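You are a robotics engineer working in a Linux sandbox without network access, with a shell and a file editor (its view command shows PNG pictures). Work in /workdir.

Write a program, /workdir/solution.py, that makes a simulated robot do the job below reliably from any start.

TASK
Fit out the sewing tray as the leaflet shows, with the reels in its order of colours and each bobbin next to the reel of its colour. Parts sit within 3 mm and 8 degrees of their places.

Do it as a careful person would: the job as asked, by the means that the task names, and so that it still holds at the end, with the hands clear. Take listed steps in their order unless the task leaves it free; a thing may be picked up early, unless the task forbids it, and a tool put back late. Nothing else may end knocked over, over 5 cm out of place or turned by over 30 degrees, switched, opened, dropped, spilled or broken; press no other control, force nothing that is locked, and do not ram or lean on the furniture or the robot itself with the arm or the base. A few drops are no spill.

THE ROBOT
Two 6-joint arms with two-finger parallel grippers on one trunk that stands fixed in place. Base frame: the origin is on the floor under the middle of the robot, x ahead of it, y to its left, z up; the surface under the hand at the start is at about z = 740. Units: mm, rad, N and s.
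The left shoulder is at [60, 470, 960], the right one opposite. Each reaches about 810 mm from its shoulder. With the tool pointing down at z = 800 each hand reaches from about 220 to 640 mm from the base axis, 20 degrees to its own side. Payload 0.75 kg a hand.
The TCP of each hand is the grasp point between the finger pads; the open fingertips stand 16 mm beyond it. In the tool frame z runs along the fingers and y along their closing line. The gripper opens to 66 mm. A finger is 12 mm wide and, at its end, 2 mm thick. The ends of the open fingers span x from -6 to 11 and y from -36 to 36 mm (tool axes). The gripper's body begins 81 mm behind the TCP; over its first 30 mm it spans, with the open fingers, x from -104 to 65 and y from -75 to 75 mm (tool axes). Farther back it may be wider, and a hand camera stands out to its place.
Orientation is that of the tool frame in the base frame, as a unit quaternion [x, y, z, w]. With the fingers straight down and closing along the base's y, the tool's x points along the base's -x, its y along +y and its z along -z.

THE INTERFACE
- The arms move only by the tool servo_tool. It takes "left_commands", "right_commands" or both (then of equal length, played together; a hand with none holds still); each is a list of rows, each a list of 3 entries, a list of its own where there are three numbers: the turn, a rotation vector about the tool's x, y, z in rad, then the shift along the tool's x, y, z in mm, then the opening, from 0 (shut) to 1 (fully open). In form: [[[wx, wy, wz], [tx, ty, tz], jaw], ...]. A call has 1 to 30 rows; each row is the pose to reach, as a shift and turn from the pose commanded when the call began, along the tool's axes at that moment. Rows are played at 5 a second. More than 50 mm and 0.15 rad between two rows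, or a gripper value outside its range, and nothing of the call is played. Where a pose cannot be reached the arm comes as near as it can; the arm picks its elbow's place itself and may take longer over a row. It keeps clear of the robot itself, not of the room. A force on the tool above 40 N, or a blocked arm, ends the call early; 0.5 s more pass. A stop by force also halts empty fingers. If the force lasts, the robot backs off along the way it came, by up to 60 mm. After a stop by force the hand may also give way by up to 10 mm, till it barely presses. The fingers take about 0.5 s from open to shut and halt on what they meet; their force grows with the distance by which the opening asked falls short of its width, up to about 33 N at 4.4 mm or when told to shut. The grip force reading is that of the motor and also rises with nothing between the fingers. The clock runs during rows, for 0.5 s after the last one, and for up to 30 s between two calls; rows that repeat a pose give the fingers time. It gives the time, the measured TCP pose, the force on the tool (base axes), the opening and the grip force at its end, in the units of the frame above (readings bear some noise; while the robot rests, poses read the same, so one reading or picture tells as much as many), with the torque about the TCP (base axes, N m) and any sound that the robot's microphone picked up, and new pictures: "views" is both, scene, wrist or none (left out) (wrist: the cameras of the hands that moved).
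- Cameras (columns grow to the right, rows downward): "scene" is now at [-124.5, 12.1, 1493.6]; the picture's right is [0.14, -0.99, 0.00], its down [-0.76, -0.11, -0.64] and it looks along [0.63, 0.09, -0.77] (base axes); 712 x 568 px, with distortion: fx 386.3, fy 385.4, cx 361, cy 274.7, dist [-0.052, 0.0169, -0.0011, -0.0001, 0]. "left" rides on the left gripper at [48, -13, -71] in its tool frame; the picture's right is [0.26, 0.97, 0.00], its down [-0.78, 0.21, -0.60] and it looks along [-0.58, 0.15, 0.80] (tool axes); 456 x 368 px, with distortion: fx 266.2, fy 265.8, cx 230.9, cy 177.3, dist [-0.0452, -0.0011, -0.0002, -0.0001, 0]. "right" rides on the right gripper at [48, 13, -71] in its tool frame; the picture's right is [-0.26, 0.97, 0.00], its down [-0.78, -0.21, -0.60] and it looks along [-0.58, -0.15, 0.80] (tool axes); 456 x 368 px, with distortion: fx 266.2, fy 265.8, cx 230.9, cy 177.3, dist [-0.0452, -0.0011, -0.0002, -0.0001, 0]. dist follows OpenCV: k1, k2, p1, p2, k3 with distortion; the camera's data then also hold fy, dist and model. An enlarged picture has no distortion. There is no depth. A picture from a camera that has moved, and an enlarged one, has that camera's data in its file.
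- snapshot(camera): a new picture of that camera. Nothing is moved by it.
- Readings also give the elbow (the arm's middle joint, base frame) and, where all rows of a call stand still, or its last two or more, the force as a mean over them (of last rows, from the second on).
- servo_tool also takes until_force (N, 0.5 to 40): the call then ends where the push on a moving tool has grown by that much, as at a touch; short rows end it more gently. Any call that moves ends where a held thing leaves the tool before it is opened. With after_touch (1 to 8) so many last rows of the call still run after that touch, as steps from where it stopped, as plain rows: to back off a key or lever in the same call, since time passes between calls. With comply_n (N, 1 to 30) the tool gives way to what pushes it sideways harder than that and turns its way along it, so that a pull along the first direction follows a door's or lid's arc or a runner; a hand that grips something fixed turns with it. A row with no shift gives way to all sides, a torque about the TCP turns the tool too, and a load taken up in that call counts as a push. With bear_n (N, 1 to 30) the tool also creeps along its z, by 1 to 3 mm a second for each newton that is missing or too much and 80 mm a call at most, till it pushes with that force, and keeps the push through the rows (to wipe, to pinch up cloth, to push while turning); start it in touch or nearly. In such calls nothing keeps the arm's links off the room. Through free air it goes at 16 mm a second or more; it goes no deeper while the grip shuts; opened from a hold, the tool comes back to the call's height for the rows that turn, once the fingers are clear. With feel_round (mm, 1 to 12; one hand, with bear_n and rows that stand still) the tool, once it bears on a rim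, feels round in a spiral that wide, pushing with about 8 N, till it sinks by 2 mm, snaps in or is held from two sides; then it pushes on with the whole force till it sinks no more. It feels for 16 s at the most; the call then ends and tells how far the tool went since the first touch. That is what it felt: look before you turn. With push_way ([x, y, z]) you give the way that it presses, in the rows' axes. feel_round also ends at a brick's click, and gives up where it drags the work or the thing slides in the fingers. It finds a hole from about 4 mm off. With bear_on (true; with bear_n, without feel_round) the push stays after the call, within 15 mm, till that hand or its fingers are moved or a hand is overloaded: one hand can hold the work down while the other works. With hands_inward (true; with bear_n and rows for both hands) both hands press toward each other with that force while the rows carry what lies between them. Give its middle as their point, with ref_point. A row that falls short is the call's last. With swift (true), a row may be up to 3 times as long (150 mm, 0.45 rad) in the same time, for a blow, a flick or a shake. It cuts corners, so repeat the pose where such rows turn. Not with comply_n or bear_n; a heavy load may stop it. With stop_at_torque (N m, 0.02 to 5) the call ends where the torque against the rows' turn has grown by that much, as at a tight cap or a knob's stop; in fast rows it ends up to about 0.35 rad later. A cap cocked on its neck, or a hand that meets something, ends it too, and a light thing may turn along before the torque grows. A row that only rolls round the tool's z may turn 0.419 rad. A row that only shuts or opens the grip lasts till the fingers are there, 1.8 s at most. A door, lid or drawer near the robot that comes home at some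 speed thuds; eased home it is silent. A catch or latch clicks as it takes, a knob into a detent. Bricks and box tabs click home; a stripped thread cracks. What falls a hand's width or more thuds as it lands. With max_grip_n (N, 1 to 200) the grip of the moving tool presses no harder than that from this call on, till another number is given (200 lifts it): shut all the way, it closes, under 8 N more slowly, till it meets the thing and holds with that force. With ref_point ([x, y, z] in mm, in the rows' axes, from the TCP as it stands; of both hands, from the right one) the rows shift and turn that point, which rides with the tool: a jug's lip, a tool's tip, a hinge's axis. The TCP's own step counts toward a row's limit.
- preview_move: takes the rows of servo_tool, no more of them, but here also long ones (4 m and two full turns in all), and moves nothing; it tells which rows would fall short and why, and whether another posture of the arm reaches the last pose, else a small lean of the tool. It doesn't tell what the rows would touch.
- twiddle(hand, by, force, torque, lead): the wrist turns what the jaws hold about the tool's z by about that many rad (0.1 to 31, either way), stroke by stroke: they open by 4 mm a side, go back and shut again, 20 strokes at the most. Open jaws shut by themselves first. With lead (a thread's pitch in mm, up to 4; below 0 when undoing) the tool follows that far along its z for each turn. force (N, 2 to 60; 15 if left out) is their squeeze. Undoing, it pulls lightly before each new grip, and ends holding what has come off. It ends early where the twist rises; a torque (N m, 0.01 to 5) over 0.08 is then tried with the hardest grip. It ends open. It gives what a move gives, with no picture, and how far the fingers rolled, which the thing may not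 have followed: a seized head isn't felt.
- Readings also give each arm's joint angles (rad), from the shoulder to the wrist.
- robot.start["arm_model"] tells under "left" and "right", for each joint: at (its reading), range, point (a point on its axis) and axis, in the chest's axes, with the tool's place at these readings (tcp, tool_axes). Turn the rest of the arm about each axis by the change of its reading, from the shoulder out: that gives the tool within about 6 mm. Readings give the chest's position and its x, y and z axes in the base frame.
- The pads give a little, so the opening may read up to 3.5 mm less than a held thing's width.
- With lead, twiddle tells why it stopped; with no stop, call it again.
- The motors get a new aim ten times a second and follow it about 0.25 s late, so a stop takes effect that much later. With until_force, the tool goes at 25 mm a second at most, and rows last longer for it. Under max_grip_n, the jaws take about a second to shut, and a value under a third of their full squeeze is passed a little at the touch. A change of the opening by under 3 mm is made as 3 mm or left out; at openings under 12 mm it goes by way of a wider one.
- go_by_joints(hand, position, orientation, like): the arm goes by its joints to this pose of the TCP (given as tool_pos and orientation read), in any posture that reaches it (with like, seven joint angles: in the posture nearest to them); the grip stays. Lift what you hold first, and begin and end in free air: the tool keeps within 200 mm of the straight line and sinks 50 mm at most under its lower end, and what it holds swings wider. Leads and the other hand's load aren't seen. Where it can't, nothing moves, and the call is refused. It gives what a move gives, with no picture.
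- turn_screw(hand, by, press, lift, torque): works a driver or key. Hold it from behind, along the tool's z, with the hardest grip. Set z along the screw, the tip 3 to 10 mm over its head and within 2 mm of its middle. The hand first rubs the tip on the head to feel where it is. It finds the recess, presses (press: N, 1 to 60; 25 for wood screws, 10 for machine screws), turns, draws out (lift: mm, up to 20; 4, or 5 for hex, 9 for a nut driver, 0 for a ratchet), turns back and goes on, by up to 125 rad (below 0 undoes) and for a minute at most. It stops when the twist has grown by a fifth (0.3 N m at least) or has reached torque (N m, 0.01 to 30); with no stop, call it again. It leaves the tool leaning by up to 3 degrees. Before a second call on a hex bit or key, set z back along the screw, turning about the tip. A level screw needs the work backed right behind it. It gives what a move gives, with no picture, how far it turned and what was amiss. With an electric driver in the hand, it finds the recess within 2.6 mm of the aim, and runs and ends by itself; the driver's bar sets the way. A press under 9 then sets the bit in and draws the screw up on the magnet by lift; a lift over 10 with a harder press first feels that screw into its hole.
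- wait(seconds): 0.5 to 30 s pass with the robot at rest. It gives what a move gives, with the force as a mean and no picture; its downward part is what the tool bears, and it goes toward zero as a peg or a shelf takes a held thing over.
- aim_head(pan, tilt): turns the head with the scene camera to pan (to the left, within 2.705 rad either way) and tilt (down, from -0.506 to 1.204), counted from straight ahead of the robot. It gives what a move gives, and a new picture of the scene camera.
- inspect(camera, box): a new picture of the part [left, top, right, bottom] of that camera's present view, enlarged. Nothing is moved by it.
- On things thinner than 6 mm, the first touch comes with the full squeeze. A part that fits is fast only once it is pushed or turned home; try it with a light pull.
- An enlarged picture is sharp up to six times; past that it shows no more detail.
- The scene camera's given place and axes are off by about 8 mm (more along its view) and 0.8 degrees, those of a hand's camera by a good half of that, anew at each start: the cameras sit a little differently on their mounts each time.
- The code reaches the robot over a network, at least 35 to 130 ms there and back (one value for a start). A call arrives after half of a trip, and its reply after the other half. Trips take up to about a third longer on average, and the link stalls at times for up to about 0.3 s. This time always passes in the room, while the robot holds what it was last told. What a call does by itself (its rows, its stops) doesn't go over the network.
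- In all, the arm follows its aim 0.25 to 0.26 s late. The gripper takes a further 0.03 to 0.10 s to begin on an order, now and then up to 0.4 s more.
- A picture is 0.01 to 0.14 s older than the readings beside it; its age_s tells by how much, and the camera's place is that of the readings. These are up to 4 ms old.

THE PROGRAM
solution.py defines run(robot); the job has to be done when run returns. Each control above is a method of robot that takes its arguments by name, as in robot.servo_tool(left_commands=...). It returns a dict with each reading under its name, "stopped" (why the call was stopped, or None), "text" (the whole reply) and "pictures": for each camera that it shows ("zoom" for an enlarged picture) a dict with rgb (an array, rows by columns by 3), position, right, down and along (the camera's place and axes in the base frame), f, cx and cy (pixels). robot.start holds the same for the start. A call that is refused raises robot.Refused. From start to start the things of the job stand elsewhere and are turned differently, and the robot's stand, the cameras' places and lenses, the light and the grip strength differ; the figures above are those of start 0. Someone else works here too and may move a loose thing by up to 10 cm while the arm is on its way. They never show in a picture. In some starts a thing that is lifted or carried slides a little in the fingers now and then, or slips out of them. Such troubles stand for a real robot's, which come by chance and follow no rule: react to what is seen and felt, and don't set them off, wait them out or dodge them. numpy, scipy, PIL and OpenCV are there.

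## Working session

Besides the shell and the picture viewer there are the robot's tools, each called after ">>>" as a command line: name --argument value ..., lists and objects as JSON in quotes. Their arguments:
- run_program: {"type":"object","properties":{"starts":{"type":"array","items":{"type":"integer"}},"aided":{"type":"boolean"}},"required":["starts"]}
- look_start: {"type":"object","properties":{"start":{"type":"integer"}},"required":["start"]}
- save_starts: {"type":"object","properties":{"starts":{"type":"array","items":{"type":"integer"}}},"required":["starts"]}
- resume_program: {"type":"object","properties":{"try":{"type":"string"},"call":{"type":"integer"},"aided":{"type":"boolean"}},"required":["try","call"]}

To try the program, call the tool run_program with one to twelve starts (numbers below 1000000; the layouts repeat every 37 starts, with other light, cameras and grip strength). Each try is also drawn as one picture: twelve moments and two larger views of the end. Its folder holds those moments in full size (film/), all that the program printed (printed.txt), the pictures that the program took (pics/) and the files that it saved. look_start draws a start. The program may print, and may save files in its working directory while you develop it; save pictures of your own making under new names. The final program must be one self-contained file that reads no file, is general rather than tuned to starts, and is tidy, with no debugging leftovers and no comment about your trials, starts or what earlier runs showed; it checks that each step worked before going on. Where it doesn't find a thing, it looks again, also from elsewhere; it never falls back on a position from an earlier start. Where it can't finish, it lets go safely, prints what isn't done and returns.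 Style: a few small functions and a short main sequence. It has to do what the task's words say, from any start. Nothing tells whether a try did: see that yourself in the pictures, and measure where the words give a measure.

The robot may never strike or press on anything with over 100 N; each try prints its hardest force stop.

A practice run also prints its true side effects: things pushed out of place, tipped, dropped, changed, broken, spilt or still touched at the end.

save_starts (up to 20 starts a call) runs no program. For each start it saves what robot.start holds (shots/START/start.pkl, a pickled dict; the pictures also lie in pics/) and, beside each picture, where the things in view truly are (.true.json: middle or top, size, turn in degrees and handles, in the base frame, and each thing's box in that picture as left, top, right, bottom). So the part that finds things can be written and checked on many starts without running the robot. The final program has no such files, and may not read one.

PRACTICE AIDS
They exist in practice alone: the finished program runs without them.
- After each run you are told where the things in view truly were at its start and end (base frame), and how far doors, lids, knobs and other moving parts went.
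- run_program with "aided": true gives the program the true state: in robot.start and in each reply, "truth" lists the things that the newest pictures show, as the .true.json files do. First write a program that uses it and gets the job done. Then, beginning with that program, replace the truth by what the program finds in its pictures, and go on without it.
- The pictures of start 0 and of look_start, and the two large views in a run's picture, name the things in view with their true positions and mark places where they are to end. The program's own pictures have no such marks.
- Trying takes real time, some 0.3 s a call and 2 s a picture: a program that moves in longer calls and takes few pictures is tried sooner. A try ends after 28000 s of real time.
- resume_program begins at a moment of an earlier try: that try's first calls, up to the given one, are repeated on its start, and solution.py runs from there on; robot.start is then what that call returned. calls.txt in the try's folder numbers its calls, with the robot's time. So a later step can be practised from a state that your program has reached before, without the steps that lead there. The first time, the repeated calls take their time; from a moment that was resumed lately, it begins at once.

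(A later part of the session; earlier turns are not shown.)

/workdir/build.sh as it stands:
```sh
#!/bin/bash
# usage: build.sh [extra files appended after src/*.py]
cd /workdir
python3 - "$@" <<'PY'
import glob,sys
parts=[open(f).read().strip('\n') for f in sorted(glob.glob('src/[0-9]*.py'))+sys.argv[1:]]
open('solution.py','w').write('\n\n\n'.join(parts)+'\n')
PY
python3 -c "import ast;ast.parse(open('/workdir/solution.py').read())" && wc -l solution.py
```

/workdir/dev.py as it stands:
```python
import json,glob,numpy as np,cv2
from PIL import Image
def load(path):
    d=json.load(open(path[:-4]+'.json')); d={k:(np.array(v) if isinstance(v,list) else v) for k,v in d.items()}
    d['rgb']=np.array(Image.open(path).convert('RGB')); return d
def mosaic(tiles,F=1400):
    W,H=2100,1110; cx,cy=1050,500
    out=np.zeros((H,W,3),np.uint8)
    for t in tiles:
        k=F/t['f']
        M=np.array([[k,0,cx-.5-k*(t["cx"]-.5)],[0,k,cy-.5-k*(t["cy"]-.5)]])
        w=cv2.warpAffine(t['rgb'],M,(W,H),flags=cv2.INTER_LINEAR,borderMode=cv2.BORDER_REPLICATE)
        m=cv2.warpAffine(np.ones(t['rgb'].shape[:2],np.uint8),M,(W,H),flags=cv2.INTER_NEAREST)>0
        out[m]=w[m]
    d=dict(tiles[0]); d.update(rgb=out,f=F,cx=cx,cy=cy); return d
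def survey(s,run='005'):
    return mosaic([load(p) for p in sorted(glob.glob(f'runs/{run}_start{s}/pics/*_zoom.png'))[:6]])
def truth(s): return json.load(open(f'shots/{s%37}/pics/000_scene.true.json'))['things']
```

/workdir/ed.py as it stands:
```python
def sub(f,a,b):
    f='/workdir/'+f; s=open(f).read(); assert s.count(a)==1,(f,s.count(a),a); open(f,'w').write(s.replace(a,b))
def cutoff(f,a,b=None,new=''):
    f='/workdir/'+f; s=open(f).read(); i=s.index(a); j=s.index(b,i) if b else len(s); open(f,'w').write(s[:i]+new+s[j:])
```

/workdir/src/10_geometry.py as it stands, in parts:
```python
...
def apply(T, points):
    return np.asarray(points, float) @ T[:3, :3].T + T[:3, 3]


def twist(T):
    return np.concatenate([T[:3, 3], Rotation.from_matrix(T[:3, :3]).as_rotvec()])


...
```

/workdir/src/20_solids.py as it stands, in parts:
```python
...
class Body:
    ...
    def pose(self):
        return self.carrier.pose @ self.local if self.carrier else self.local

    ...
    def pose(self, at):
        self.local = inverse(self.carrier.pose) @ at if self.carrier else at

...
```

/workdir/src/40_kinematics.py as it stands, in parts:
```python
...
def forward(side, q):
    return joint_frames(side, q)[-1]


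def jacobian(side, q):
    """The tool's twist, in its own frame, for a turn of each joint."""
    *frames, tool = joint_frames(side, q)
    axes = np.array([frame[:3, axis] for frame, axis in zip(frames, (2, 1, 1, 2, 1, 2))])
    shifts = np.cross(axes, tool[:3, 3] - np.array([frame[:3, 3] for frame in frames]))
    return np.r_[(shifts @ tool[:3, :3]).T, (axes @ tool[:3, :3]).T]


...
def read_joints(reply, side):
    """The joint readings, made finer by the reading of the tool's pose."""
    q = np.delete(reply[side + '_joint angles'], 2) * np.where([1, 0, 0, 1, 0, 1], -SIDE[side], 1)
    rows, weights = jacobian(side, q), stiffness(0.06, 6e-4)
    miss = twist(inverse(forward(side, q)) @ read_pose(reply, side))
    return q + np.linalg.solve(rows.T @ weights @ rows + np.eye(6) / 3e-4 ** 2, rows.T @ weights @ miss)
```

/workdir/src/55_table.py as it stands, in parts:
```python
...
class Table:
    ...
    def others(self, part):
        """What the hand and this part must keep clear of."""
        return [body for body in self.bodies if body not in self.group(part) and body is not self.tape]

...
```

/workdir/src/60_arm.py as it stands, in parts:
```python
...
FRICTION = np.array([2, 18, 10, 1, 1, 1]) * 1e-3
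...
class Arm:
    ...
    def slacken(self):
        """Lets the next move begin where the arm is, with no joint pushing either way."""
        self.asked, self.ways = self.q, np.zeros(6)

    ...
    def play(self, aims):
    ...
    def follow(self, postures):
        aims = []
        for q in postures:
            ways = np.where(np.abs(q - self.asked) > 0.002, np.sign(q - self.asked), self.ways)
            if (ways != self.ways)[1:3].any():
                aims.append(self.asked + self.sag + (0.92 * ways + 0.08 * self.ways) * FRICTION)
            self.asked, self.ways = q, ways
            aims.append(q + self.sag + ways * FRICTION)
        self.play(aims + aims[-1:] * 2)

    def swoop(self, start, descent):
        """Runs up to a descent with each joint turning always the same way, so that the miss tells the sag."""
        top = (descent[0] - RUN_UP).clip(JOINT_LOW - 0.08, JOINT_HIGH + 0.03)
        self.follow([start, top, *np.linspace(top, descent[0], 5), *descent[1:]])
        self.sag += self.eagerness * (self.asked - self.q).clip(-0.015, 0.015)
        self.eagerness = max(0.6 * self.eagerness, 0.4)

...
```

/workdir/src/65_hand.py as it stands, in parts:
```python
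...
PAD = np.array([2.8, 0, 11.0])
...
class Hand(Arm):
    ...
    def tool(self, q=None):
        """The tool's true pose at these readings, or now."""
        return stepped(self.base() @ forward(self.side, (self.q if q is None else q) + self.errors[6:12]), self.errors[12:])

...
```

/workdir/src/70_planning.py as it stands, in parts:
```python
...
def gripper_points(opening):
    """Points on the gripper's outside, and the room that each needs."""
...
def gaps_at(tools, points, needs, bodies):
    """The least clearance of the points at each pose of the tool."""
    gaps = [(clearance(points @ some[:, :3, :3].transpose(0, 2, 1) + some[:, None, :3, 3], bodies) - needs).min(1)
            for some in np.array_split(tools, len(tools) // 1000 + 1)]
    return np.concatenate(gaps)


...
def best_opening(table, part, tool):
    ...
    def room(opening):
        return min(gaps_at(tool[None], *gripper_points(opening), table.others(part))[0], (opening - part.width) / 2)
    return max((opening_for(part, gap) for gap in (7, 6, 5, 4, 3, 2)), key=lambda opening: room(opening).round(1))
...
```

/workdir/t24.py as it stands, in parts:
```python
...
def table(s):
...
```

>>> run_program --starts '[1,2,3,4]' --aided true

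```text
start 1: the program ran to its end; ended at 126 s after 52 calls; force stops 0; side effects: st long is still touched; picture: runs/013_start1/film.png
truly, at the start (base frame, mm): sewing tray middle [485.0, -60.0, 761.0], turned -94.0 degrees; long divider middle [365.0, 69.0, 757.0], turned -97.0 degrees; short divider middle [285.0, 79.0, 757.0], turned -97.0 degrees; short divider middle [325.0, 74.0, 757.0], turned -97.0 degrees; bobbin rail middle [451.0, 510.0, 761.0], turned 21.0 degrees; cotton reel middle [474.0, 290.0, 761.0], turned -95.0 degrees; wound bobbin middle [505.0, 152.0, 746.0], turned 59.0 degrees; cotton reel middle [621.0, 173.0, 761.0], turned -4.0 degrees; wound bobbin middle [427.0, 348.0, 746.0], turned 100.0 degrees; cotton reel middle [547.0, 345.0, 761.0], turned -10.0 degrees; wound bobbin middle [308.0, 272.0, 746.0], turned 133.0 degrees; cotton reel middle [568.0, 192.0, 761.0], turned -177.0 degrees; wound bobbin middle [433.0, 148.0, 746.0], turned -153.0 degrees; cotton reel middle [664.0, 232.0, 761.0], turned 172.0 degrees; wound bobbin middle [305.0, 346.0, 746.0], turned 124.0 degrees; pincushion middle [630.0, -87.0, 765.0], turned -100.0 degrees
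truly, at the end (base frame, mm): sewing tray middle [486.0, -59.0, 761.0], turned -94.0 degrees; long divider middle [486.0, -59.0, 761.0], turned -94.0 degrees; short divider middle [285.0, 79.0, 757.0], turned -97.0 degrees; short divider middle [325.0, 74.0, 757.0], turned -97.0 degrees; bobbin rail middle [451.0, 510.0, 761.0], turned 21.0 degrees; cotton reel middle [474.0, 290.0, 761.0], turned -95.0 degrees; wound bobbin middle [505.0, 152.0, 746.0], turned 59.0 degrees; cotton reel middle [621.0, 173.0, 761.0], turned -4.0 degrees; wound bobbin middle [427.0, 348.0, 746.0], turned 100.0 degrees; cotton reel middle [547.0, 345.0, 761.0], turned -10.0 degrees; wound bobbin middle [308.0, 272.0, 746.0], turned 133.0 degrees; cotton reel middle [568.0, 192.0, 761.0], turned -177.0 degrees; wound bobbin middle [433.0, 148.0, 746.0], turned -153.0 degrees; cotton reel middle [664.0, 232.0, 761.0], turned 172.0 degrees; wound bobbin middle [305.0, 346.0, 746.0], turned 124.0 degrees; pincushion middle [630.0, -87.0, 765.0], turned -100.0 degrees
1290, in <lambda>
    return max((opening_for(part, gap) for gap in (7, 6, 5, 4, 3, 2)), key=lambda opening: room(opening).round(1))
                                                                                           ^^^^^^^^^^^^^^^^^^^
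AttributeError: 'float' object has no attribute 'round'

start 2: the program ran to its end; ended at 128 s after 54 calls; force stops 0; side effects: st long is still touched; picture: runs/013_start2/film.png
truly, at the start (base frame, mm): sewing tray middle [556.0, -110.0, 761.0], turned -86.0 degrees; long divider middle [382.0, -166.0, 757.0], turned -77.0 degrees; short divider middle [304.0, -184.0, 757.0], turned -77.0 degrees; short divider middle [343.0, -175.0, 757.0], turned -77.0 degrees; bobbin rail middle [322.0, 148.0, 761.0], turned -100.0 degrees; cotton reel middle [397.0, 90.0, 761.0], turned -142.0 degrees; wound bobbin middle [394.0, 162.0, 746.0], turned -89.0 degrees; cotton reel middle [537.0, 85.0, 761.0], turned 19.0 degrees; wound bobbin middle [555.0, 319.0, 746.0], turned -107.0 degrees; cotton reel middle [638.0, 218.0, 761.0], turned -60.0 degrees; wound bobbin middle [474.0, 191.0, 746.0], turned -14.0 degrees; cotton reel middle [525.0, 142.0, 761.0], turned 78.0 degrees; wound bobbin middle [443.0, 113.0, 746.0], turned -170.0 degrees; cotton reel middle [567.0, 225.0, 761.0], turned -123.0 degrees; wound bobbin middle [385.0, 267.0, 746.0], turned 63.0 degrees; pincushion middle [291.0, -518.0, 765.0], turned -129.0 degrees
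truly, at the end (base frame, mm): sewing tray middle [560.0, -108.0, 761.0], turned -86.0 degrees; long divider middle [560.0, -108.0, 760.0], turned -86.0 degrees; short divider middle [303.0, -185.0, 757.0], turned -77.0 degrees; short divider middle [342.0, -176.0, 757.0], turned -77.0 degrees; bobbin rail middle [322.0, 148.0, 761.0], turned -100.0 degrees; cotton reel middle [397.0, 90.0, 761.0], turned -142.0 degrees; wound bobbin middle [394.0, 162.0, 746.0], turned -89.0 degrees; cotton reel middle [537.0, 85.0, 761.0], turned 19.0 degrees; wound bobbin middle [555.0, 319.0, 746.0], turned -107.0 degrees; cotton reel middle [638.0, 218.0, 761.0], turned -60.0 degrees; wound bobbin middle [474.0, 191.0, 746.0], turned -14.0 degrees; cotton reel middle [525.0, 142.0, 761.0], turned 78.0 degrees; wound bobbin middle [443.0, 113.0, 746.0], turned -170.0 degrees; cotton reel middle [567.0, 225.0, 761.0], turned -123.0 degrees; wound bobbin middle [385.0, 267.0, 746.0], turned 63.0 degrees; pincushion middle [291.0, -518.0, 765.0], turned -129.0 degrees
1290, in <lambda>
    return max((opening_for(part, gap) for gap in (7, 6, 5, 4, 3, 2)), key=lambda opening: room(opening).round(1))
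                                                                                           ^^^^^^^^^^^^^^^^^^^
AttributeError: 'float' object has no attribute 'round'

start 3: the program ran to its end; ended at 86 s after 29 calls; force stops 0; side effects: none; picture: runs/013_start3/film.png
truly, at the start (base frame, mm): sewing tray middle [600.0, -62.0, 761.0], turned -86.0 degrees; long divider middle [444.0, 15.0, 757.0], turned -80.0 degrees; short divider middle [365.0, 1.0, 757.0], turned -80.0 degrees; short divider middle [405.0, 8.0, 757.0], turned -80.0 degrees; bobbin rail middle [347.0, 175.0, 761.0], turned -115.0 degrees; cotton reel middle [554.0, 294.0, 761.0], turned 84.0 degrees; wound bobbin middle [446.0, 214.0, 746.0], turned 39.0 degrees; cotton reel middle [622.0, 146.0, 761.0], turned -146.0 degrees; wound bobbin middle [436.0, 384.0, 746.0], turned -153.0 degrees; cotton reel middle [730.0, 255.0, 761.0], turned -151.0 degrees; wound bobbin middle [579.0, 203.0, 746.0], turned -75.0 degrees; cotton reel middle [657.0, 215.0, 761.0], turned 77.0 degrees; wound bobbin middle [551.0, 140.0, 746.0], turned 112.0 degrees; cotton reel middle [601.0, 284.0, 761.0], turned -93.0 degrees; wound bobbin middle [349.0, 297.0, 746.0], turned 136.0 degrees; pincushion middle [500.0, -303.0, 765.0], turned -56.0 degrees
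truly, at the end (base frame, mm): sewing tray middle [600.0, -62.0, 761.0], turned -86.0 degrees; long divider middle [444.0, 15.0, 757.0], turned -80.0 degrees; short divider middle [365.0, 1.0, 757.0], turned -80.0 degrees; short divider middle [405.0, 8.0, 757.0], turned -80.0 degrees; bobbin rail middle [347.0, 175.0, 761.0], turned -115.0 degrees; cotton reel middle [554.0, 294.0, 761.0], turned 84.0 degrees; wound bobbin middle [446.0, 214.0, 746.0], turned 39.0 degrees; cotton reel middle [622.0, 146.0, 761.0], turned -146.0 degrees; wound bobbin middle [436.0, 384.0, 746.0], turned -153.0 degrees; cotton reel middle [730.0, 255.0, 761.0], turned -151.0 degrees; wound bobbin middle [579.0, 203.0, 746.0], turned -75.0 degrees; cotton reel middle [657.0, 215.0, 761.0], turned 77.0 degrees; wound bobbin middle [551.0, 140.0, 746.0], turned 112.0 degrees; cotton reel middle [601.0, 284.0, 761.0], turned -93.0 degrees; wound bobbin middle [349.0, 297.0, 746.0], turned 136.0 degrees; pincushion middle [500.0, -303.0, 765.0], turned -56.0 degrees
1290, in <lambda>
    return max((opening_for(part, gap) for gap in (7, 6, 5, 4, 3, 2)), key=lambda opening: room(opening).round(1))
                                                                                           ^^^^^^^^^^^^^^^^^^^
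AttributeError: 'float' object has no attribute 'round'

start 4: the program ran to its end; ended at 85 s after 29 calls; force stops 0; side effects: none; picture: runs/013_start4/film.png
truly, at the start (base frame, mm): sewing tray middle [549.0, 20.0, 761.0], turned -94.0 degrees; long divider middle [367.0, 110.0, 757.0], turned -88.0 degrees; short divider middle [287.0, 107.0, 757.0], turned -88.0 degrees; short divider middle [327.0, 109.0, 757.0], turned -88.0 degrees; bobbin rail middle [320.0, 325.0, 761.0], turned -96.0 degrees; cotton reel middle [500.0, 275.0, 761.0], turned -90.0 degrees; wound bobbin middle [415.0, 249.0, 746.0], turned 58.0 degrees; cotton reel middle [635.0, 282.0, 761.0], turned -45.0 degrees; wound bobbin middle [568.0, 478.0, 746.0], turned -91.0 degrees; cotton reel middle [741.0, 318.0, 761.0], turned 45.0 degrees; wound bobbin middle [563.0, 369.0, 746.0], turned -167.0 degrees; cotton reel middle [438.0, 193.0, 761.0], turned -140.0 degrees; wound bobbin middle [427.0, 294.0, 746.0], turned -71.0 degrees; cotton reel middle [688.0, 242.0, 761.0], turned -30.0 degrees; wound bobbin middle [475.0, 421.0, 746.0], turned 98.0 degrees; pincushion middle [576.0, -219.0, 765.0], turned -142.0 degrees
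truly, at the end (base frame, mm): sewing tray middle [549.0, 20.0, 761.0], turned -94.0 degrees; long divider middle [367.0, 110.0, 757.0], turned -88.0 degrees; short divider middle [287.0, 107.0, 757.0], turned -88.0 degrees; short divider middle [327.0, 109.0, 757.0], turned -88.0 degrees; bobbin rail middle [320.0, 325.0, 761.0], turned -96.0 degrees; cotton reel middle [500.0, 275.0, 761.0], turned -90.0 degrees; wound bobbin middle [415.0, 249.0, 746.0], turned 58.0 degrees; cotton reel middle [635.0, 282.0, 761.0], turned -45.0 degrees; wound bobbin middle [568.0, 478.0, 746.0], turned -91.0 degrees; cotton reel middle [741.0, 318.0, 761.0], turned 45.0 degrees; wound bobbin middle [563.0, 369.0, 746.0], turned -167.0 degrees; cotton reel middle [438.0, 193.0, 761.0], turned -140.0 degrees; wound bobbin middle [427.0, 294.0, 746.0], turned -71.0 degrees; cotton reel middle [688.0, 242.0, 761.0], turned -30.0 degrees; wound bobbin middle [475.0, 421.0, 746.0], turned 98.0 degrees; pincushion middle [576.0, -219.0, 765.0], turned -142.0 degrees
1290, in <lambda>
    return max((opening_for(part, gap) for gap in (7, 6, 5, 4, 3, 2)), key=lambda opening: room(opening).round(1))
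                                                                                           ^^^^^^^^^^^^^^^^^^^
AttributeError: 'float' object has no attribute 'round'
```

```bash
cd /workdir && df -h . | tail -1; du -sh runs; ls runs | tail -4
```

```text
/dev/vda        252G  2.2G   79G   3% /
546M	runs
013_start1
013_start2
013_start3
013_start4
```

```bash
cd /workdir && python3 - <<'E'
from ed import *
sub('src/70_planning.py','key=lambda opening: room(opening).round(1))','key=room)')
sub('src/70_planning.py','''        return min(gaps_at(tool[None], *gripper_points(opening), table.others(part))[0], (opening - part.width) / 2)''','''        outside = gaps_at(tool[None], *gripper_points(opening), table.others(part))[0]
        return round(min(outside, (opening - part.width) / 2), 1)''')
E
./build.sh exp/trace.py; for s in 1 2; do grep -v "^ *File\|^    [a-z~^]" runs/013_start$s/trace.txt | sed -n '8,60p' | cut -c1-170; done
```

```text
1700 solution.py
[30 73s] PLAN long divider right tilt -20 cost 1.4 grip [-0.    0.   18.07] from [362.28  61.24 745.  ] 
[33 80s]   look 8 r corr 0.3 0.4 0.1 | 1 0 -0 trat:0.85 racr:0.16 lond:0.88 shod:0.92 shod:0.92
[34 82s]   reach 1 miss 0.7 -0.2 -0.6 -0.6 | 1 -0 -2 run-in 0 w 18.9
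[35 83s]   look 9 r corr -0.1 -0.3 -0.0 | 1 -0 -0 trat:0.67 racr:0.31 lond:0.92 shod:0.93 shod:0.86
[36 84s]   reach 1 miss 0.9 0.9 0.1 0.1 | 0 3 -1 run-in 0 w 18.9
[37 85s]   look 10 r corr -0.0 -0.2 0.1 | -0 -0 -0 trat:0.61 racr:0.33 lond:0.90 shod:0.95 shod:0.83
[39 87s]   look 11 r corr 0.1 0.0 -0.1 | 0 -0 -1 trat:0.63 racr:0.35 lond:0.91 shod:0.96 shod:0.86
[41 91s]   held 0.82 -0.0 -0.2 0.0 | 0 -0 -3
[43 95s]   look 12 r corr -0.4 0.6 0.4 | 0 -2 -0 trat:0.71 racr:0.99 pinp:0.85
[43 95s]   held 0.96 0.0 -0.2 -0.1 | -3 1 -3
[43 95s]     LAND long divider h 70.3 err -0.2 1.7 69.6 | -1 -4 -8 F [ 6.4  4.5 -1.5] w 3.8
[44 98s]   reach 1 miss 0.7 0.3 -0.5 0.2 | -2 1 -2 run-in 0 w 3.8
[45 99s]   look 13 r corr -0.2 0.1 -0.1 | -0 -1 0 trat:0.74
[45 99s]   held 0.97 0.0 -0.2 -0.1 | -4 1 -2
[45 99s]     LAND long divider h 38.3 err 0.6 0.5 38.2 | 3 1 0 F [0.9 0.9 1.8] w 3.8
[48 106s]   reach 3 miss 0.8 0.2 -0.5 -1.0 | -4 1 -1 run-in 0 w 3.8
[50 109s]   look 14 r corr 0.0 -0.1 0.3 | 0 -1 -1 trat:0.71
[50 109s]   held 0.97 0.0 -0.2 -0.0 | -4 -1 -0
[50 109s]     LAND long divider h 19.7 err 0.5 -0.5 19.4 | -2 -2 -4 F [-0.9 -0.6  3. ] w 3.8
[52 112s]   look 15 r corr -0.7 -0.3 -0.3 | 0 -1 1 trat:0.70
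[52 112s]   held 0.79 -0.0 -0.3 0.0 | -1 1 -4
[52 112s]     LAND long divider h 1.0 err -0.5 0.0 0.6 | 0 3 -4 F [-2.7 -1.8  2.5] w 3.8
[52 112s]     RELEASED long divider -0.5 0.0 0.6 | 0 3 -4 False
[52 112s] Traceback (most recent call last):
         ~~~~^^^^^
                    ~^^^^^^^^^^
         ~^^^
                    ~~~~~~~~~~~~^^^^^^^^^^^^^^^^^^^^^^^^^^
                                                                                           ^^^^^^^^^^^^^^^^^^^
AttributeError: 'float' object has no attribute 'round'

[52 112s] END
[30 75s] PLAN long divider right tilt -20 cost 1.5 grip [ 0.   -0.   18.07] from [ 379.01 -168.98  745.  ] 
[33 80s]   look 8 r corr 0.5 -0.1 -0.2 | -1 1 1 trat:0.56 racr:0.44 lond:0.78 shod:0.91 shod:0.91 canc:0.88
[34 82s]   reach 1 miss 1.5 1.2 0.7 1.1 | -6 3 -7 run-in 0 w 18.6
[35 82s]   look 9 r corr 0.0 0.0 -0.2 | 0 -0 0 racr:0.27 lond:0.80 shod:0.92 shod:0.86
[36 84s]   reach 1 miss 0.2 0.1 0.2 -0.1 | 1 2 4 run-in 6 w 18.6
[37 85s]   look 10 r corr 0.2 0.0 -0.2 | -0 1 0 racr:0.38 lond:0.82 shod:0.96 shod:0.74
[39 87s]   look 11 r corr -0.0 0.1 -0.2 | 0 1 -0 racr:0.38 lond:1.00 shod:0.92 shod:0.65
[41 92s]   held 1.00 -0.0 -0.2 0.0 | -1 1 -4
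[43 97s]   look 12 r corr -0.2 0.2 1.3 | -1 -2 0 trat:0.74 racr:0.96
[43 97s]   held 0.94 0.0 -0.2 -0.1 | -4 1 -3
[43 97s]     LAND long divider h 73.6 err -0.3 1.8 73.4 | 10 -2 -3 F [-8.1 -5.3 -0.7] w 3.9
[44 100s]   reach 1 miss 2.4 -1.5 -0.8 -2.8 | 2 -4 1 run-in 0 w 3.9
[45 101s]   look 13 r corr -0.4 -0.1 0.2 | 1 -1 1 trat:0.73
[45 101s]   held 0.95 0.0 -0.2 -0.0 | -4 1 -3
[45 101s]     LAND long divider h 35.7 err 1.1 -1.7 34.9 | -3 -6 -2 F [1.5 1.1 1.1] w 3.9
[48 109s]   reach 3 miss 0.9 -0.5 -0.3 -1.1 | -3 -2 1 run-in 0 w 3.9
[50 112s]   look 14 r corr 0.1 0.3 0.1 | 0 -1 1 trat:0.72
[50 112s]   held 0.97 0.0 -0.2 -0.0 | -4 2 -4
[50 112s]     LAND long divider h 17.6 err 0.4 -0.4 17.0 | -0 -4 0 F [-2.3 -1.5  1.4] w 3.9
[52 115s]   look 15 r corr -0.5 -2.0 -0.2 | 2 -1 -0 trat:0.68
[52 115s]   held 0.89 -0.0 -0.2 0.0 | -2 1 -4
[52 115s]     LAND long divider h 2.1 err -0.5 0.6 2.1 | 5 0 -1 F [0.9 0.5 2.7] w 3.9
[54 118s]   look 16 r corr -0.9 -2.1 -0.3 | 2 -1 -1 trat:0.64
[54 118s]   held 0.98 -0.0 -0.2 0.0 | 0 -0 -2
[54 118s]     LAND long divider h -0.8 err -0.7 0.6 -0.9 | -1 0 0 F [-11.   -5.4   2. ] w 3.9
[54 118s]     RELEASED long divider -0.7 0.6 -0.9 | -1 0 0 False
[54 118s] Traceback (most recent call last):
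         ~~~~^^^^^
                    ~^^^^^^^^^^
         ~^^^
                    ~~~~~~~~~~~~^^^^^^^^^^^^^^^^^^^^^^^^^^
                                                                                           ^^^^^^^^^^^^^^^^^^^
AttributeError: 'float' object has no attribute 'round'

[54 118s] END
```

```bash
cd /workdir && export OMP_NUM_THREADS=1 && cat t26.py; python3 - <<'E'
from core import *
for run in ('013_start2','013_start1'):
    L=pickle.load(open(f'runs/{run}/calls.pkl','rb')); last=None
    for i,(n,k,r) in enumerate(L):
        if n=='servo_tool' and i>=43:
            q=read_joints(r,'right'); T=forward('right',q)
            c=k['right_commands']; 
            if last is not None:
                d=pose(c[-1][1],c[-1][0]); J=jacobian('right',q); dq=np.linalg.solve(J,twist(d))
                print(i+1,len(c),'cmd dq',(dq*1e3).round(),'moved',((q-last)*1e3).round(),'tcp',(apply(T,PAD)-apply(forward('right',last),PAD)).round(1),'q',q)
            last=q
print(L[-2][2]['text'])
E
```

```text
from core import *
import sys
def moves(run):
    L=pickle.load(open(f'runs/{run}/calls.pkl','rb')); A={}; Q={}; out=[]
    for n,(name,k,r) in enumerate(L,1):
        if name=='go_by_joints': h=k['hand']; A[h]=pose(k['position'],Rotation.from_quat(k['orientation']).as_rotvec())
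        elif name=='servo_tool':
            h='left' if 'left_commands' in k else 'right'; c=k[h+'_commands'][-1]; a0=A[h]; A[h]=A[h]@pose(c[1],c[0])
            out.append(dict(n=n,h=h,u0=joints_for(h,a0),u=joints_for(h,A[h]),q0=Q[h],q=read_joints(r,h),rows=len(k[h+'_commands']),t=r['clock'],A=A[h],F=r[h+'_wrist_force']))
        if 'left_tool_pos' in r:
            for h in SIDE: Q[h]=read_joints(r,h)
    return out,L
if __name__=='__main__':
    M,L=moves(sys.argv[1]); print(L[10][2].keys())
    f=lambda v:' '.join('%6.1f'%(1000*x) for x in v)
    for m in M:
        if any(int(a)<=m['n']<=int(b) for a,b in zip(sys.argv[2::2],sys.argv[3::2])): print(m['n'],'%2d'%m['rows'],'du',f(m['u']-m['u0']),' dq',f(m['q']-m['q0']),' u-q',f(m['u']-m['q']),' q2,4 %.2f %.2f'%(m['q'][2],m['q'][4]))
46 11 cmd dq [ -1.  18.  -5.   5. -15. -10.] moved [ -2.  20. -14.   4.  -7. -10.] tcp [ 2.4  0.3 -7.3] q [0.5  1.01 0.83 0.39 1.17 1.9 ]
47 11 cmd dq [ 1. -2.  5.  2. -4. -0.] moved [ 2. -3.  6. -0. -2.  3.] tcp [-1.3  0.6  0. ] q [0.5  1.01 0.83 0.39 1.17 1.9 ]
48 11 cmd dq [-0.  0.  1.  1. -2. -1.] moved [  0.  -3.  12.   0. -14.  -2.] tcp [ 0.1 -0.2 -1.8] q [0.5  1.   0.84 0.39 1.15 1.9 ]
49 4 cmd dq [ -0.  15.  -1.   3. -12.  -7.] moved [  0.  15.  -0.   1. -11.  -5.] tcp [-0.1 -0.1 -8.8] q [0.5  1.02 0.84 0.39 1.14 1.9 ]
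51 6 cmd dq [ -1.  31.  -5.   3. -34. -10.] moved [ -1.  30.  -7.   7. -33. -12.] tcp [  3.1   1.4 -14.9] q [0.5  1.05 0.84 0.4  1.11 1.89]
53 4 cmd dq [ -2.  10. -24.   5.  -2.  -2.] moved [ -1.  20. -29.   1.  11.   2.] tcp [ 2.1  1.2 -2.8] q [0.5  1.07 0.81 0.4  1.12 1.89]
46 11 cmd dq [  1.  21.   1.   6. -18.  -8.] moved [  2.  20.  -1.   6. -18.  -7.] tcp [ -0.    1.2 -10.6] q [0.67 0.83 1.18 0.35 0.89 2.15]
47 11 cmd dq [-0. -0.  1. -2. -0. -0.] moved [ 0.  1.  2. -4.  2.  4.] tcp [-0.7 -1.2 -1.7] q [0.67 0.84 1.18 0.34 0.89 2.15]
48 11 cmd dq [-0. -1.  0.  2. -1. -2.] moved [ -1.  -3.   7.   4. -11.  -7.] tcp [ 0.7  0.  -0. ] q [0.67 0.83 1.18 0.35 0.88 2.15]
49 4 cmd dq [  0.  15.  -0.   6. -12.  -6.] moved [-1. 11.  1.  7. -7. -4.] tcp [-0.6 -0.1 -6.3] q [0.67 0.85 1.19 0.35 0.88 2.14]
51 6 cmd dq [ -3.  35.  -5.  14. -37. -18.] moved [  2.  36.   0.  10. -42. -12.] tcp [  1.1   1.5 -18.9] q [0.67 0.88 1.19 0.36 0.83 2.13]
clock: 126.3
left_tool_pos: [296.4, 559.4, 1057.4]
left_orientation: [0.002, 1.0, 0.006, 0.013]
left_wrist_force: [-0.3, 0.2, -0.8]
left_mean force: [0.21, 0.18, 0.37]
left_ft_torque: [0.01, -0.02, -0.03]
left_width: 65.9
left_finger_force: 0.0
left_joint angles: [-0.36, -0.37, 0.0, 1.955, -0.003, 1.529, -0.363]
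left_elbow: [10.1, 451.0, 1261.0]
right_tool_pos: [485.4, -64.7, 776.7]
right_orientation: [0.729, 0.658, 0.141, -0.125]
right_wrist_force: [-2.7, -1.8, 2.5]
right_mean force: [-1.89, -1.37, 2.05]
right_ft_torque: [0.11, 0.05, 0.08]
right_width: 3.8
right_finger_force: 24.8
right_joint angles: [0.672, 0.881, 0.0, 1.185, 0.363, 0.834, 2.131]
right_elbow: [271.1, -302.2, 1104.9]
right joints allow a turn about the tool's z of: [0.873, -5.061]
chest position: [-0.1, -0.1, 959.8]
chest axes: [[1.0, 0.0, 0.0], [0.0, 1.0, 0.0], [0.0, 0.0, 1.0]]
head pan, tilt: [0.0, 0.799]
```

```bash
cd /workdir && python3 - <<'E'
from ed import *
cutoff('src/60_arm.py','''            ways = np.where(''','''        self.play(aims + aims''','''            self.asked, self.lead = q, (self.lead + 2.5 * (q - self.asked)).clip(-FRICTION, FRICTION)
            aims.append(q + self.sag + self.lead)
''')
sub('src/60_arm.py','self.asked, self.ways = self.q','self.asked, self.lead = self.q')
sub('src/60_arm.py','[start, top, *np.linspace(top, descent[0], 5), *descent[1:]]','[start, top, *np.linspace(top, descent[0], 6), *descent[1:]]')
E
./build.sh exp/trace.py
```

```text
1697 solution.py
```

>>> run_program --starts '[1,3]' --aided true

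```text
start 1: the program ran to its end; ended at 1679 s after 946 calls; force stops 0; side effects: none; picture: runs/014_start1/film.png
truly, at the start (base frame, mm): sewing tray middle [485.0, -60.0, 761.0], turned -94.0 degrees; long divider middle [365.0, 69.0, 757.0], turned -97.0 degrees; short divider middle [285.0, 79.0, 757.0], turned -97.0 degrees; short divider middle [325.0, 74.0, 757.0], turned -97.0 degrees; bobbin rail middle [451.0, 510.0, 761.0], turned 21.0 degrees; cotton reel middle [474.0, 290.0, 761.0], turned -95.0 degrees; wound bobbin middle [505.0, 152.0, 746.0], turned 59.0 degrees; cotton reel middle [621.0, 173.0, 761.0], turned -4.0 degrees; wound bobbin middle [427.0, 348.0, 746.0], turned 100.0 degrees; cotton reel middle [547.0, 345.0, 761.0], turned -10.0 degrees; wound bobbin middle [308.0, 272.0, 746.0], turned 133.0 degrees; cotton reel middle [568.0, 192.0, 761.0], turned -177.0 degrees; wound bobbin middle [433.0, 148.0, 746.0], turned -153.0 degrees; cotton reel middle [664.0, 232.0, 761.0], turned 172.0 degrees; wound bobbin middle [305.0, 346.0, 746.0], turned 124.0 degrees; pincushion middle [630.0, -87.0, 765.0], turned -100.0 degrees
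truly, at the end (base frame, mm): sewing tray middle [489.0, -59.0, 761.0], turned -95.0 degrees; long divider middle [489.0, -59.0, 760.0], turned -95.0 degrees; short divider middle [477.0, -146.0, 773.0], turned 175.0 degrees; short divider middle [486.0, -87.0, 760.0], turned 175.0 degrees; bobbin rail middle [463.0, 3.0, 769.0], turned 85.0 degrees; cotton reel middle [529.0, 67.0, 769.0], turned -69.0 degrees; wound bobbin middle [469.0, 71.0, 786.0], turned 100.0 degrees; cotton reel middle [526.0, 33.0, 769.0], turned -57.0 degrees; wound bobbin middle [466.0, 37.0, 786.0], turned -25.0 degrees; cotton reel middle [523.0, -1.0, 769.0], turned -18.0 degrees; wound bobbin middle [464.0, 3.0, 786.0], turned -81.0 degrees; cotton reel middle [522.0, -35.0, 769.0], turned 178.0 degrees; wound bobbin middle [461.0, -30.0, 786.0], turned 129.0 degrees; cotton reel middle [518.0, -69.0, 769.0], turned 50.0 degrees; wound bobbin middle [458.0, -64.0, 786.0], turned -135.0 degrees; pincushion middle [514.0, -118.0, 773.0], turned -13.0 degrees
short divider: it is not where it should be
pincushion: it is not where it should be
solution.py:816: RuntimeWarning: invalid value encountered in divide
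  score = (np.minimum(cv2.matchTemplate(free, mask, cv2.TM_CCORR), energy) - misfit) / energy
short divider: it is not where it should be
short divider: it is not where it should be
short divider: it is not where it should be
short divider: it is not where it should be
short divider: it is not where it should be
pincushion: no grip reaches it
pincushion: no grip reaches it
pincushion: no grip reaches it
pincushion: no grip reaches it
pincushion: no grip reaches it
ribbon: the fingers did not close on it
ribbon: the fingers did not close on it
ribbon: the fingers did not close on it
ribbon: the fingers did not close on it
ribbon: the fingers did not close on it
ribbon: the fingers did not close on it
thimble: it is not where it should be
canister: it is not where it should be
canister: it is not where it should be
canister: it is not where it should be
needle case: it is not where it should be
needle case: it is not where it should be
needle case: it is not where it should be
needle case: it is not where it should be
needle case: it is not where it should be
Not done: short divider, rail, pincushion, ribbon, needle case

start 3: the program ran to its end; ended at 1823 s after 979 calls; force stops 1, the hardest at 43 N; side effects: none; picture: runs/014_start3/film.png
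truly, at the start (base frame, mm): sewing tray middle [600.0, -62.0, 761.0], turned -86.0 degrees; long divider middle [444.0, 15.0, 757.0], turned -80.0 degrees; short divider middle [365.0, 1.0, 757.0], turned -80.0 degrees; short divider middle [405.0, 8.0, 757.0], turned -80.0 degrees; bobbin rail middle [347.0, 175.0, 761.0], turned -115.0 degrees; cotton reel middle [554.0, 294.0, 761.0], turned 84.0 degrees; wound bobbin middle [446.0, 214.0, 746.0], turned 39.0 degrees; cotton reel middle [622.0, 146.0, 761.0], turned -146.0 degrees; wound bobbin middle [436.0, 384.0, 746.0], turned -153.0 degrees; cotton reel middle [730.0, 255.0, 761.0], turned -151.0 degrees; wound bobbin middle [579.0, 203.0, 746.0], turned -75.0 degrees; cotton reel middle [657.0, 215.0, 761.0], turned 77.0 degrees; wound bobbin middle [551.0, 140.0, 746.0], turned 112.0 degrees; cotton reel middle [601.0, 284.0, 761.0], turned -93.0 degrees; wound bobbin middle [349.0, 297.0, 746.0], turned 136.0 degrees; pincushion middle [500.0, -303.0, 765.0], turned -56.0 degrees
truly, at the end (base frame, mm): sewing tray middle [608.0, -61.0, 761.0], turned -85.0 degrees; long divider middle [609.0, -61.0, 760.0], turned -85.0 degrees; short divider middle [615.0, -148.0, 760.0], turned -175.0 degrees; short divider middle [611.0, -88.0, 760.0], turned -175.0 degrees; bobbin rail middle [574.0, -4.0, 769.0], turned -86.0 degrees; cotton reel middle [627.0, 69.0, 769.0], turned -22.0 degrees; wound bobbin middle [568.0, 64.0, 786.0], turned -35.0 degrees; cotton reel middle [631.0, 36.0, 769.0], turned -155.0 degrees; wound bobbin middle [571.0, 30.0, 786.0], turned 62.0 degrees; cotton reel middle [331.0, 20.0, 760.0], turned -133.0 degrees; wound bobbin middle [573.0, -3.0, 786.0], turned -129.0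 degrees; cotton reel middle [657.0, 215.0, 761.0], turned 77.0 degrees; wound bobbin middle [576.0, -37.0, 786.0], turned 134.0 degrees; cotton reel middle [639.0, -66.0, 769.0], turned 153.0 degrees; wound bobbin middle [579.0, -72.0, 786.0], turned 127.0 degrees; pincushion middle [645.0, -112.0, 773.0], turned -97.0 degrees
yellow reel: it is not where it should be
green reel: the fingers did not close on it
green reel: the fingers did not close on it
green reel: it is not where it should be
green reel: it is not where it should be
green reel: it is not where it should be
green reel: it is not where it should be
purple reel: it is not where it should be
purple reel: the arm was stopped: stopped in row 4 (left hand): the force on the tool passed its limit at 43 N (the readings are from after the stop); the commanded pose is now the measured one
purple bobbin: a pose is out of reach
pincushion: it is not where it should be
pincushion: it is not where it should be
pincushion: it is not where it should be
pincushion: it is not where it should be
pincushion: it is not where it should be
pincushion: it is not where it should be
block: it slipped out of the fingers
solution.py:816: RuntimeWarning: invalid value encountered in divide
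  score = (np.minimum(cv2.matchTemplate(free, mask, cv2.TM_CCORR), energy) - misfit) / energy
thimble: no grip reaches it
thimble: no grip reaches it
thimble: no grip reaches it
thimble: no grip reaches it
thimble: no grip reaches it
thimble: no grip reaches it
needle case: no grip reaches it
needle case: no grip reaches it
needle case: no grip reaches it
needle case: no grip reaches it
needle case: no grip reaches it
needle case: no grip reaches it
Not done: short divider, short divider, yellow reel, green reel, pincushion, block, thimble, needle case
```

```bash
cd /workdir; grep "PLAN\|TROUBLE\|RELEASED\|moved\|SOUND\|STOPPED" runs/014_start1/trace.txt | cut -c1-150 | head -90
```

```text
[30 73s] PLAN long divider right tilt -20 cost 1.4 grip [ 0.   -0.   18.07] from [362.3   61.32 745.  ] 
[54 113s]     RELEASED long divider 0.0 0.0 0.0 | -0 0 -0 True
[54 113s] PLAN short divider right tilt -10 cost 1.3 grip [19.   -0.   18.48] from [323.34  66.11 745.  ] 
[79 160s]     RELEASED short divider -0.0 0.0 -0.0 | -0 -0 -0 True
[79 160s] PLAN short divider right tilt -10 cost 1.3 grip [19.   -0.   18.48] from [281.45  70.91 745.  ] 
[117 235s] TROUBLE it is not where it should be
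[117 235s]     RELEASED short divider -0.0 0.0 -0.0 | 0 -0 0 True
[126 247s] PLAN red reel left tilt -10 cost 0.8 grip [ 0.    0.   34.48] from [470.57 282.23 740.  ] 
[152 290s]     RELEASED red reel -0.0 0.0 0.0 | 0 0 -0 True
[152 290s] PLAN blue reel left tilt -25 cost 1.1 grip [-0.    0.   35.28] from [617.43 165.92 740.  ] 
[181 338s]     RELEASED blue reel -0.0 -0.0 0.0 | 0 -0 0 True
[181 338s] PLAN yellow reel left tilt 25 cost 1.3 grip [-0.    0.   35.28] from [543.   337.88 740.  ] 
[210 387s]     RELEASED yellow reel 0.0 0.0 0.0 | -0 0 -0 True
[210 388s] PLAN green reel left tilt 30 cost 2.2 grip [-0.    0.   35.44] from [562.93 185.93 740.  ] 
[235 425s]     RELEASED green reel -0.0 0.0 0.0 | -0 0 -0 True
[235 425s] PLAN purple reel left tilt -25 cost 3.1 grip [-0.    0.   35.28] from [657.28 226.7  740.  ] VIA [320. -30.]
[261 465s]     RELEASED purple reel -1.0 1.4 -0.0 | -0 -0 -0 False
[261 465s] PLAN purple reel right tilt -10 cost 0.7 grip [-0.   -0.   34.48] from [321.59 -29.37 740.  ] 
[288 505s]     RELEASED purple reel 0.0 0.0 0.0 | -0 -0 -0 True
[288 505s] PLAN rail left tilt -20 cost 0.9 grip [ 0.   -0.   27.07] from [446.69 502.42 740.  ] 
[315 548s]     RELEASED rail 0.0 0.0 0.0 | -0 -0 -0 True
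[315 548s] PLAN red bobbin left tilt -10 cost 2.2 grip [ 0.   -0.    9.48] from [496.94 145.48 740.  ] 
[341 595s]     RELEASED red bobbin 0.0 0.0 0.0 | -0 -0 0 True
[341 595s] PLAN blue bobbin left tilt -10 cost 2.2 grip [-0.    0.    9.48] from [419.28 339.94 740.  ] 
[366 633s]     RELEASED blue bobbin -0.0 -0.0 0.0 | -0 0 -0 True
[366 633s] PLAN yellow bobbin left tilt -10 cost 2.2 grip [0.   0.   9.48] from [302.28 263.51 740.  ] 
[394 683s]     RELEASED yellow bobbin 0.0 -0.0 0.0 | -0 -0 -0 True
[394 683s] PLAN green bobbin left tilt -20 cost 2.3 grip [-0.   -0.   10.07] from [425.2  140.45 740.  ] 
[432 770s]     RELEASED green bobbin -0.0 0.0 0.0 | -0 0 -0 True
[432 770s] PLAN purple bobbin left tilt -25 cost 2.4 grip [-0.    0.   10.28] from [298.1  337.22 740.  ] 
[458 815s]     RELEASED purple bobbin 0.0 0.0 0.0 | 0 0 0 True
[458 816s] PLAN pincushion right tilt -30 cost 1.4 grip [ 0.   -0.   34.44] from [625.82 -90.45 740.  ] 
[486 877s] TROUBLE it is not where it should be
[486 877s]     RELEASED pincushion -0.2 0.2 -0.0 | -0 -0 -0 True
[495 888s]    moved tray 483.3 -66.9 740.0 | -0 0 -1630 -> 485.8 -68.5 740.0 | -0 0 -1646 
[495 888s]    moved rack 317.8 64.5 740.0 | 0 -0 -1682 -> 322.4 66.0 740.0 | 0 -0 -1695 
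[495 888s]    moved short divider 478.1 -154.2 747.0 | 0 0 3082 -> 490.8 -159.4 740.0 | -0 -0 -41 
[495 888s]    moved pincushion 509.6 -126.2 747.0 | 0 0 1511 -> 519.4 -129.9 740.0 | 0 0 -0 
[495 888s] PLAN short divider right tilt 0 cost 1.4 grip [-32.   -0.   17.7] from [ 490.77 -159.38  740.  ] 
[498 894s] TROUBLE it is not where it should be
[507 905s] PLAN short divider right tilt 0 cost 1.4 grip [-32.   -0.   17.7] from [ 490.77 -159.38  740.  ] 
[510 911s] TROUBLE it is not where it should be
[519 922s] PLAN short divider right tilt 0 cost 1.4 grip [-32.   -0.   17.7] from [ 490.77 -159.38  740.  ] 
[522 927s] TROUBLE it is not where it should be
[531 939s] PLAN short divider right tilt 0 cost 1.4 grip [-32.   -0.   17.7] from [ 490.77 -159.38  740.  ] 
[534 944s] TROUBLE it is not where it should be
[543 956s] PLAN short divider right tilt 0 cost 1.4 grip [-32.   -0.   17.7] from [ 490.77 -159.38  740.  ] 
[546 962s] TROUBLE it is not where it should be
[555 973s] TROUBLE no grip reaches it
[562 981s] TROUBLE no grip reaches it
[569 989s] TROUBLE no grip reaches it
[576 998s] TROUBLE no grip reaches it
[583 1006s] TROUBLE no grip reaches it
[590 1014s] PLAN canister right tilt -10 cost 0.7 grip [ 0.   -0.   39.48] from [ 610.8  -259.39  740.  ] 
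[613 1056s]     RELEASED canister -0.6 -0.2 -0.0 | 0 -0 -0 True
[613 1056s] PLAN ribbon right tilt -10 cost 0.7 grip [-0.   -0.   35.48] from [ 340.83 -169.37  740.  ] 
[621 1068s] TROUBLE the fingers did not close on it
[631 1080s] PLAN ribbon right tilt -10 cost 0.7 grip [-0.    0.   35.48] from [ 340.4  -168.72  740.  ] 
[638 1090s] TROUBLE the fingers did not close on it
[648 1103s]    moved short divider 491.0 -155.8 740.0 | -0 -0 -74 -> 490.6 -159.4 740.0 | -0 -0 -41 
[648 1103s] PLAN ribbon right tilt -10 cost 0.7 grip [ 0.   -0.   35.48] from [ 340.63 -167.7   740.  ] 
[655 1113s] TROUBLE the fingers did not close on it
[665 1125s] PLAN ribbon right tilt -10 cost 0.7 grip [-0.    0.   35.48] from [ 340.36 -168.06  740.  ] 
[672 1134s] TROUBLE the fingers did not close on it
[682 1146s] PLAN ribbon right tilt -10 cost 0.7 grip [ 0.   -0.   35.48] from [ 340.2  -166.69  740.  ] 
[690 1157s] TROUBLE the fingers did not close on it
[701 1172s] PLAN ribbon right tilt -10 cost 0.7 grip [-0.   -0.   35.48] from [ 339.58 -168.52  740.  ] 
[708 1181s] TROUBLE the fingers did not close on it
[718 1194s]    moved short divider 491.0 -155.9 740.0 | -0 -0 -74 -> 490.5 -159.4 740.0 | -0 -0 -41 
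[718 1194s] PLAN block right tilt 0 cost 1.5 grip [ 0.  -0.  32.2] from [ 366.75 -356.45  740.  ] 
[748 1263s]     RELEASED block 0.2 0.8 0.0 | 0 -0 0 True
[748 1263s] PLAN thimble right tilt 0 cost 1.1 grip [ 0.  -0.  11.7] from [ 355.76 -247.63  740.  ] 
[775 1319s] TROUBLE it is not where it should be
[775 1319s]     RELEASED thimble -0.2 -0.1 0.0 | 0 -0 -2 True
[785 1333s]    moved tray 485.8 -68.5 740.0 | -0 0 -1646 -> 486.6 -66.4 740.0 | -0 0 -1648 
[785 1333s]    moved short divider 490.5 -159.4 740.0 | -0 -0 -41 -> 0.0 0.0 0.0 | 0 0 0 LOST
[785 1333s]    moved rail 460.4 -6.4 747.0 | 0 0 1496 -> 0.0 0.0 0.0 | 0 0 0 LOST
[785 1333s] PLAN canister right tilt 0 cost 0.8 grip [ 0.  -0.  38.7] from [ 505.75 -187.75  747.  ] 
[792 1345s] TROUBLE it is not where it should be
[802 1359s] PLAN canister right tilt 0 cost 0.8 grip [ 0.  -0.  38.7] from [ 506.2  -187.74  747.  ] 
[810 1372s] TROUBLE it is not where it should be
[820 1386s] PLAN canister right tilt 0 cost 0.8 grip [-0.  -0.  38.7] from [ 506.08 -187.72  747.  ] 
[827 1398s] TROUBLE it is not where it should be
[837 1413s] PLAN canister right tilt 0 cost 0.8 grip [ 0.  -0.  38.7] from [ 506.1  -187.57  747.  ] 
[861 1470s]     RELEASED canister 0.4 0.3 0.0 | -0 0 -0 True
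[861 1470s] PLAN needle case right tilt -10 cost 0.5 grip [-0.   -0.   50.48] from [ 276.75 -231.88  740.  ] 
[887 1516s]     RELEASED needle case 0.0 0.0 0.0 | 0 0 0 True
[896 1529s]    moved pincushion 518.2 -130.0 740.0 | 0 -0 -0 -> 520.1 -128.0 740.0 | 0 0 -0 
[896 1529s]    moved needle case 458.2 -192.5 762.6 | 0 0 2017 -> 472.2 -197.7 740.0 | -0 0 0 
[896 1529s] PLAN needle case right tilt -10 cost 1.9 grip [ 0.    0.   50.48] from [ 472.24 -197.74  740.  ] 
```

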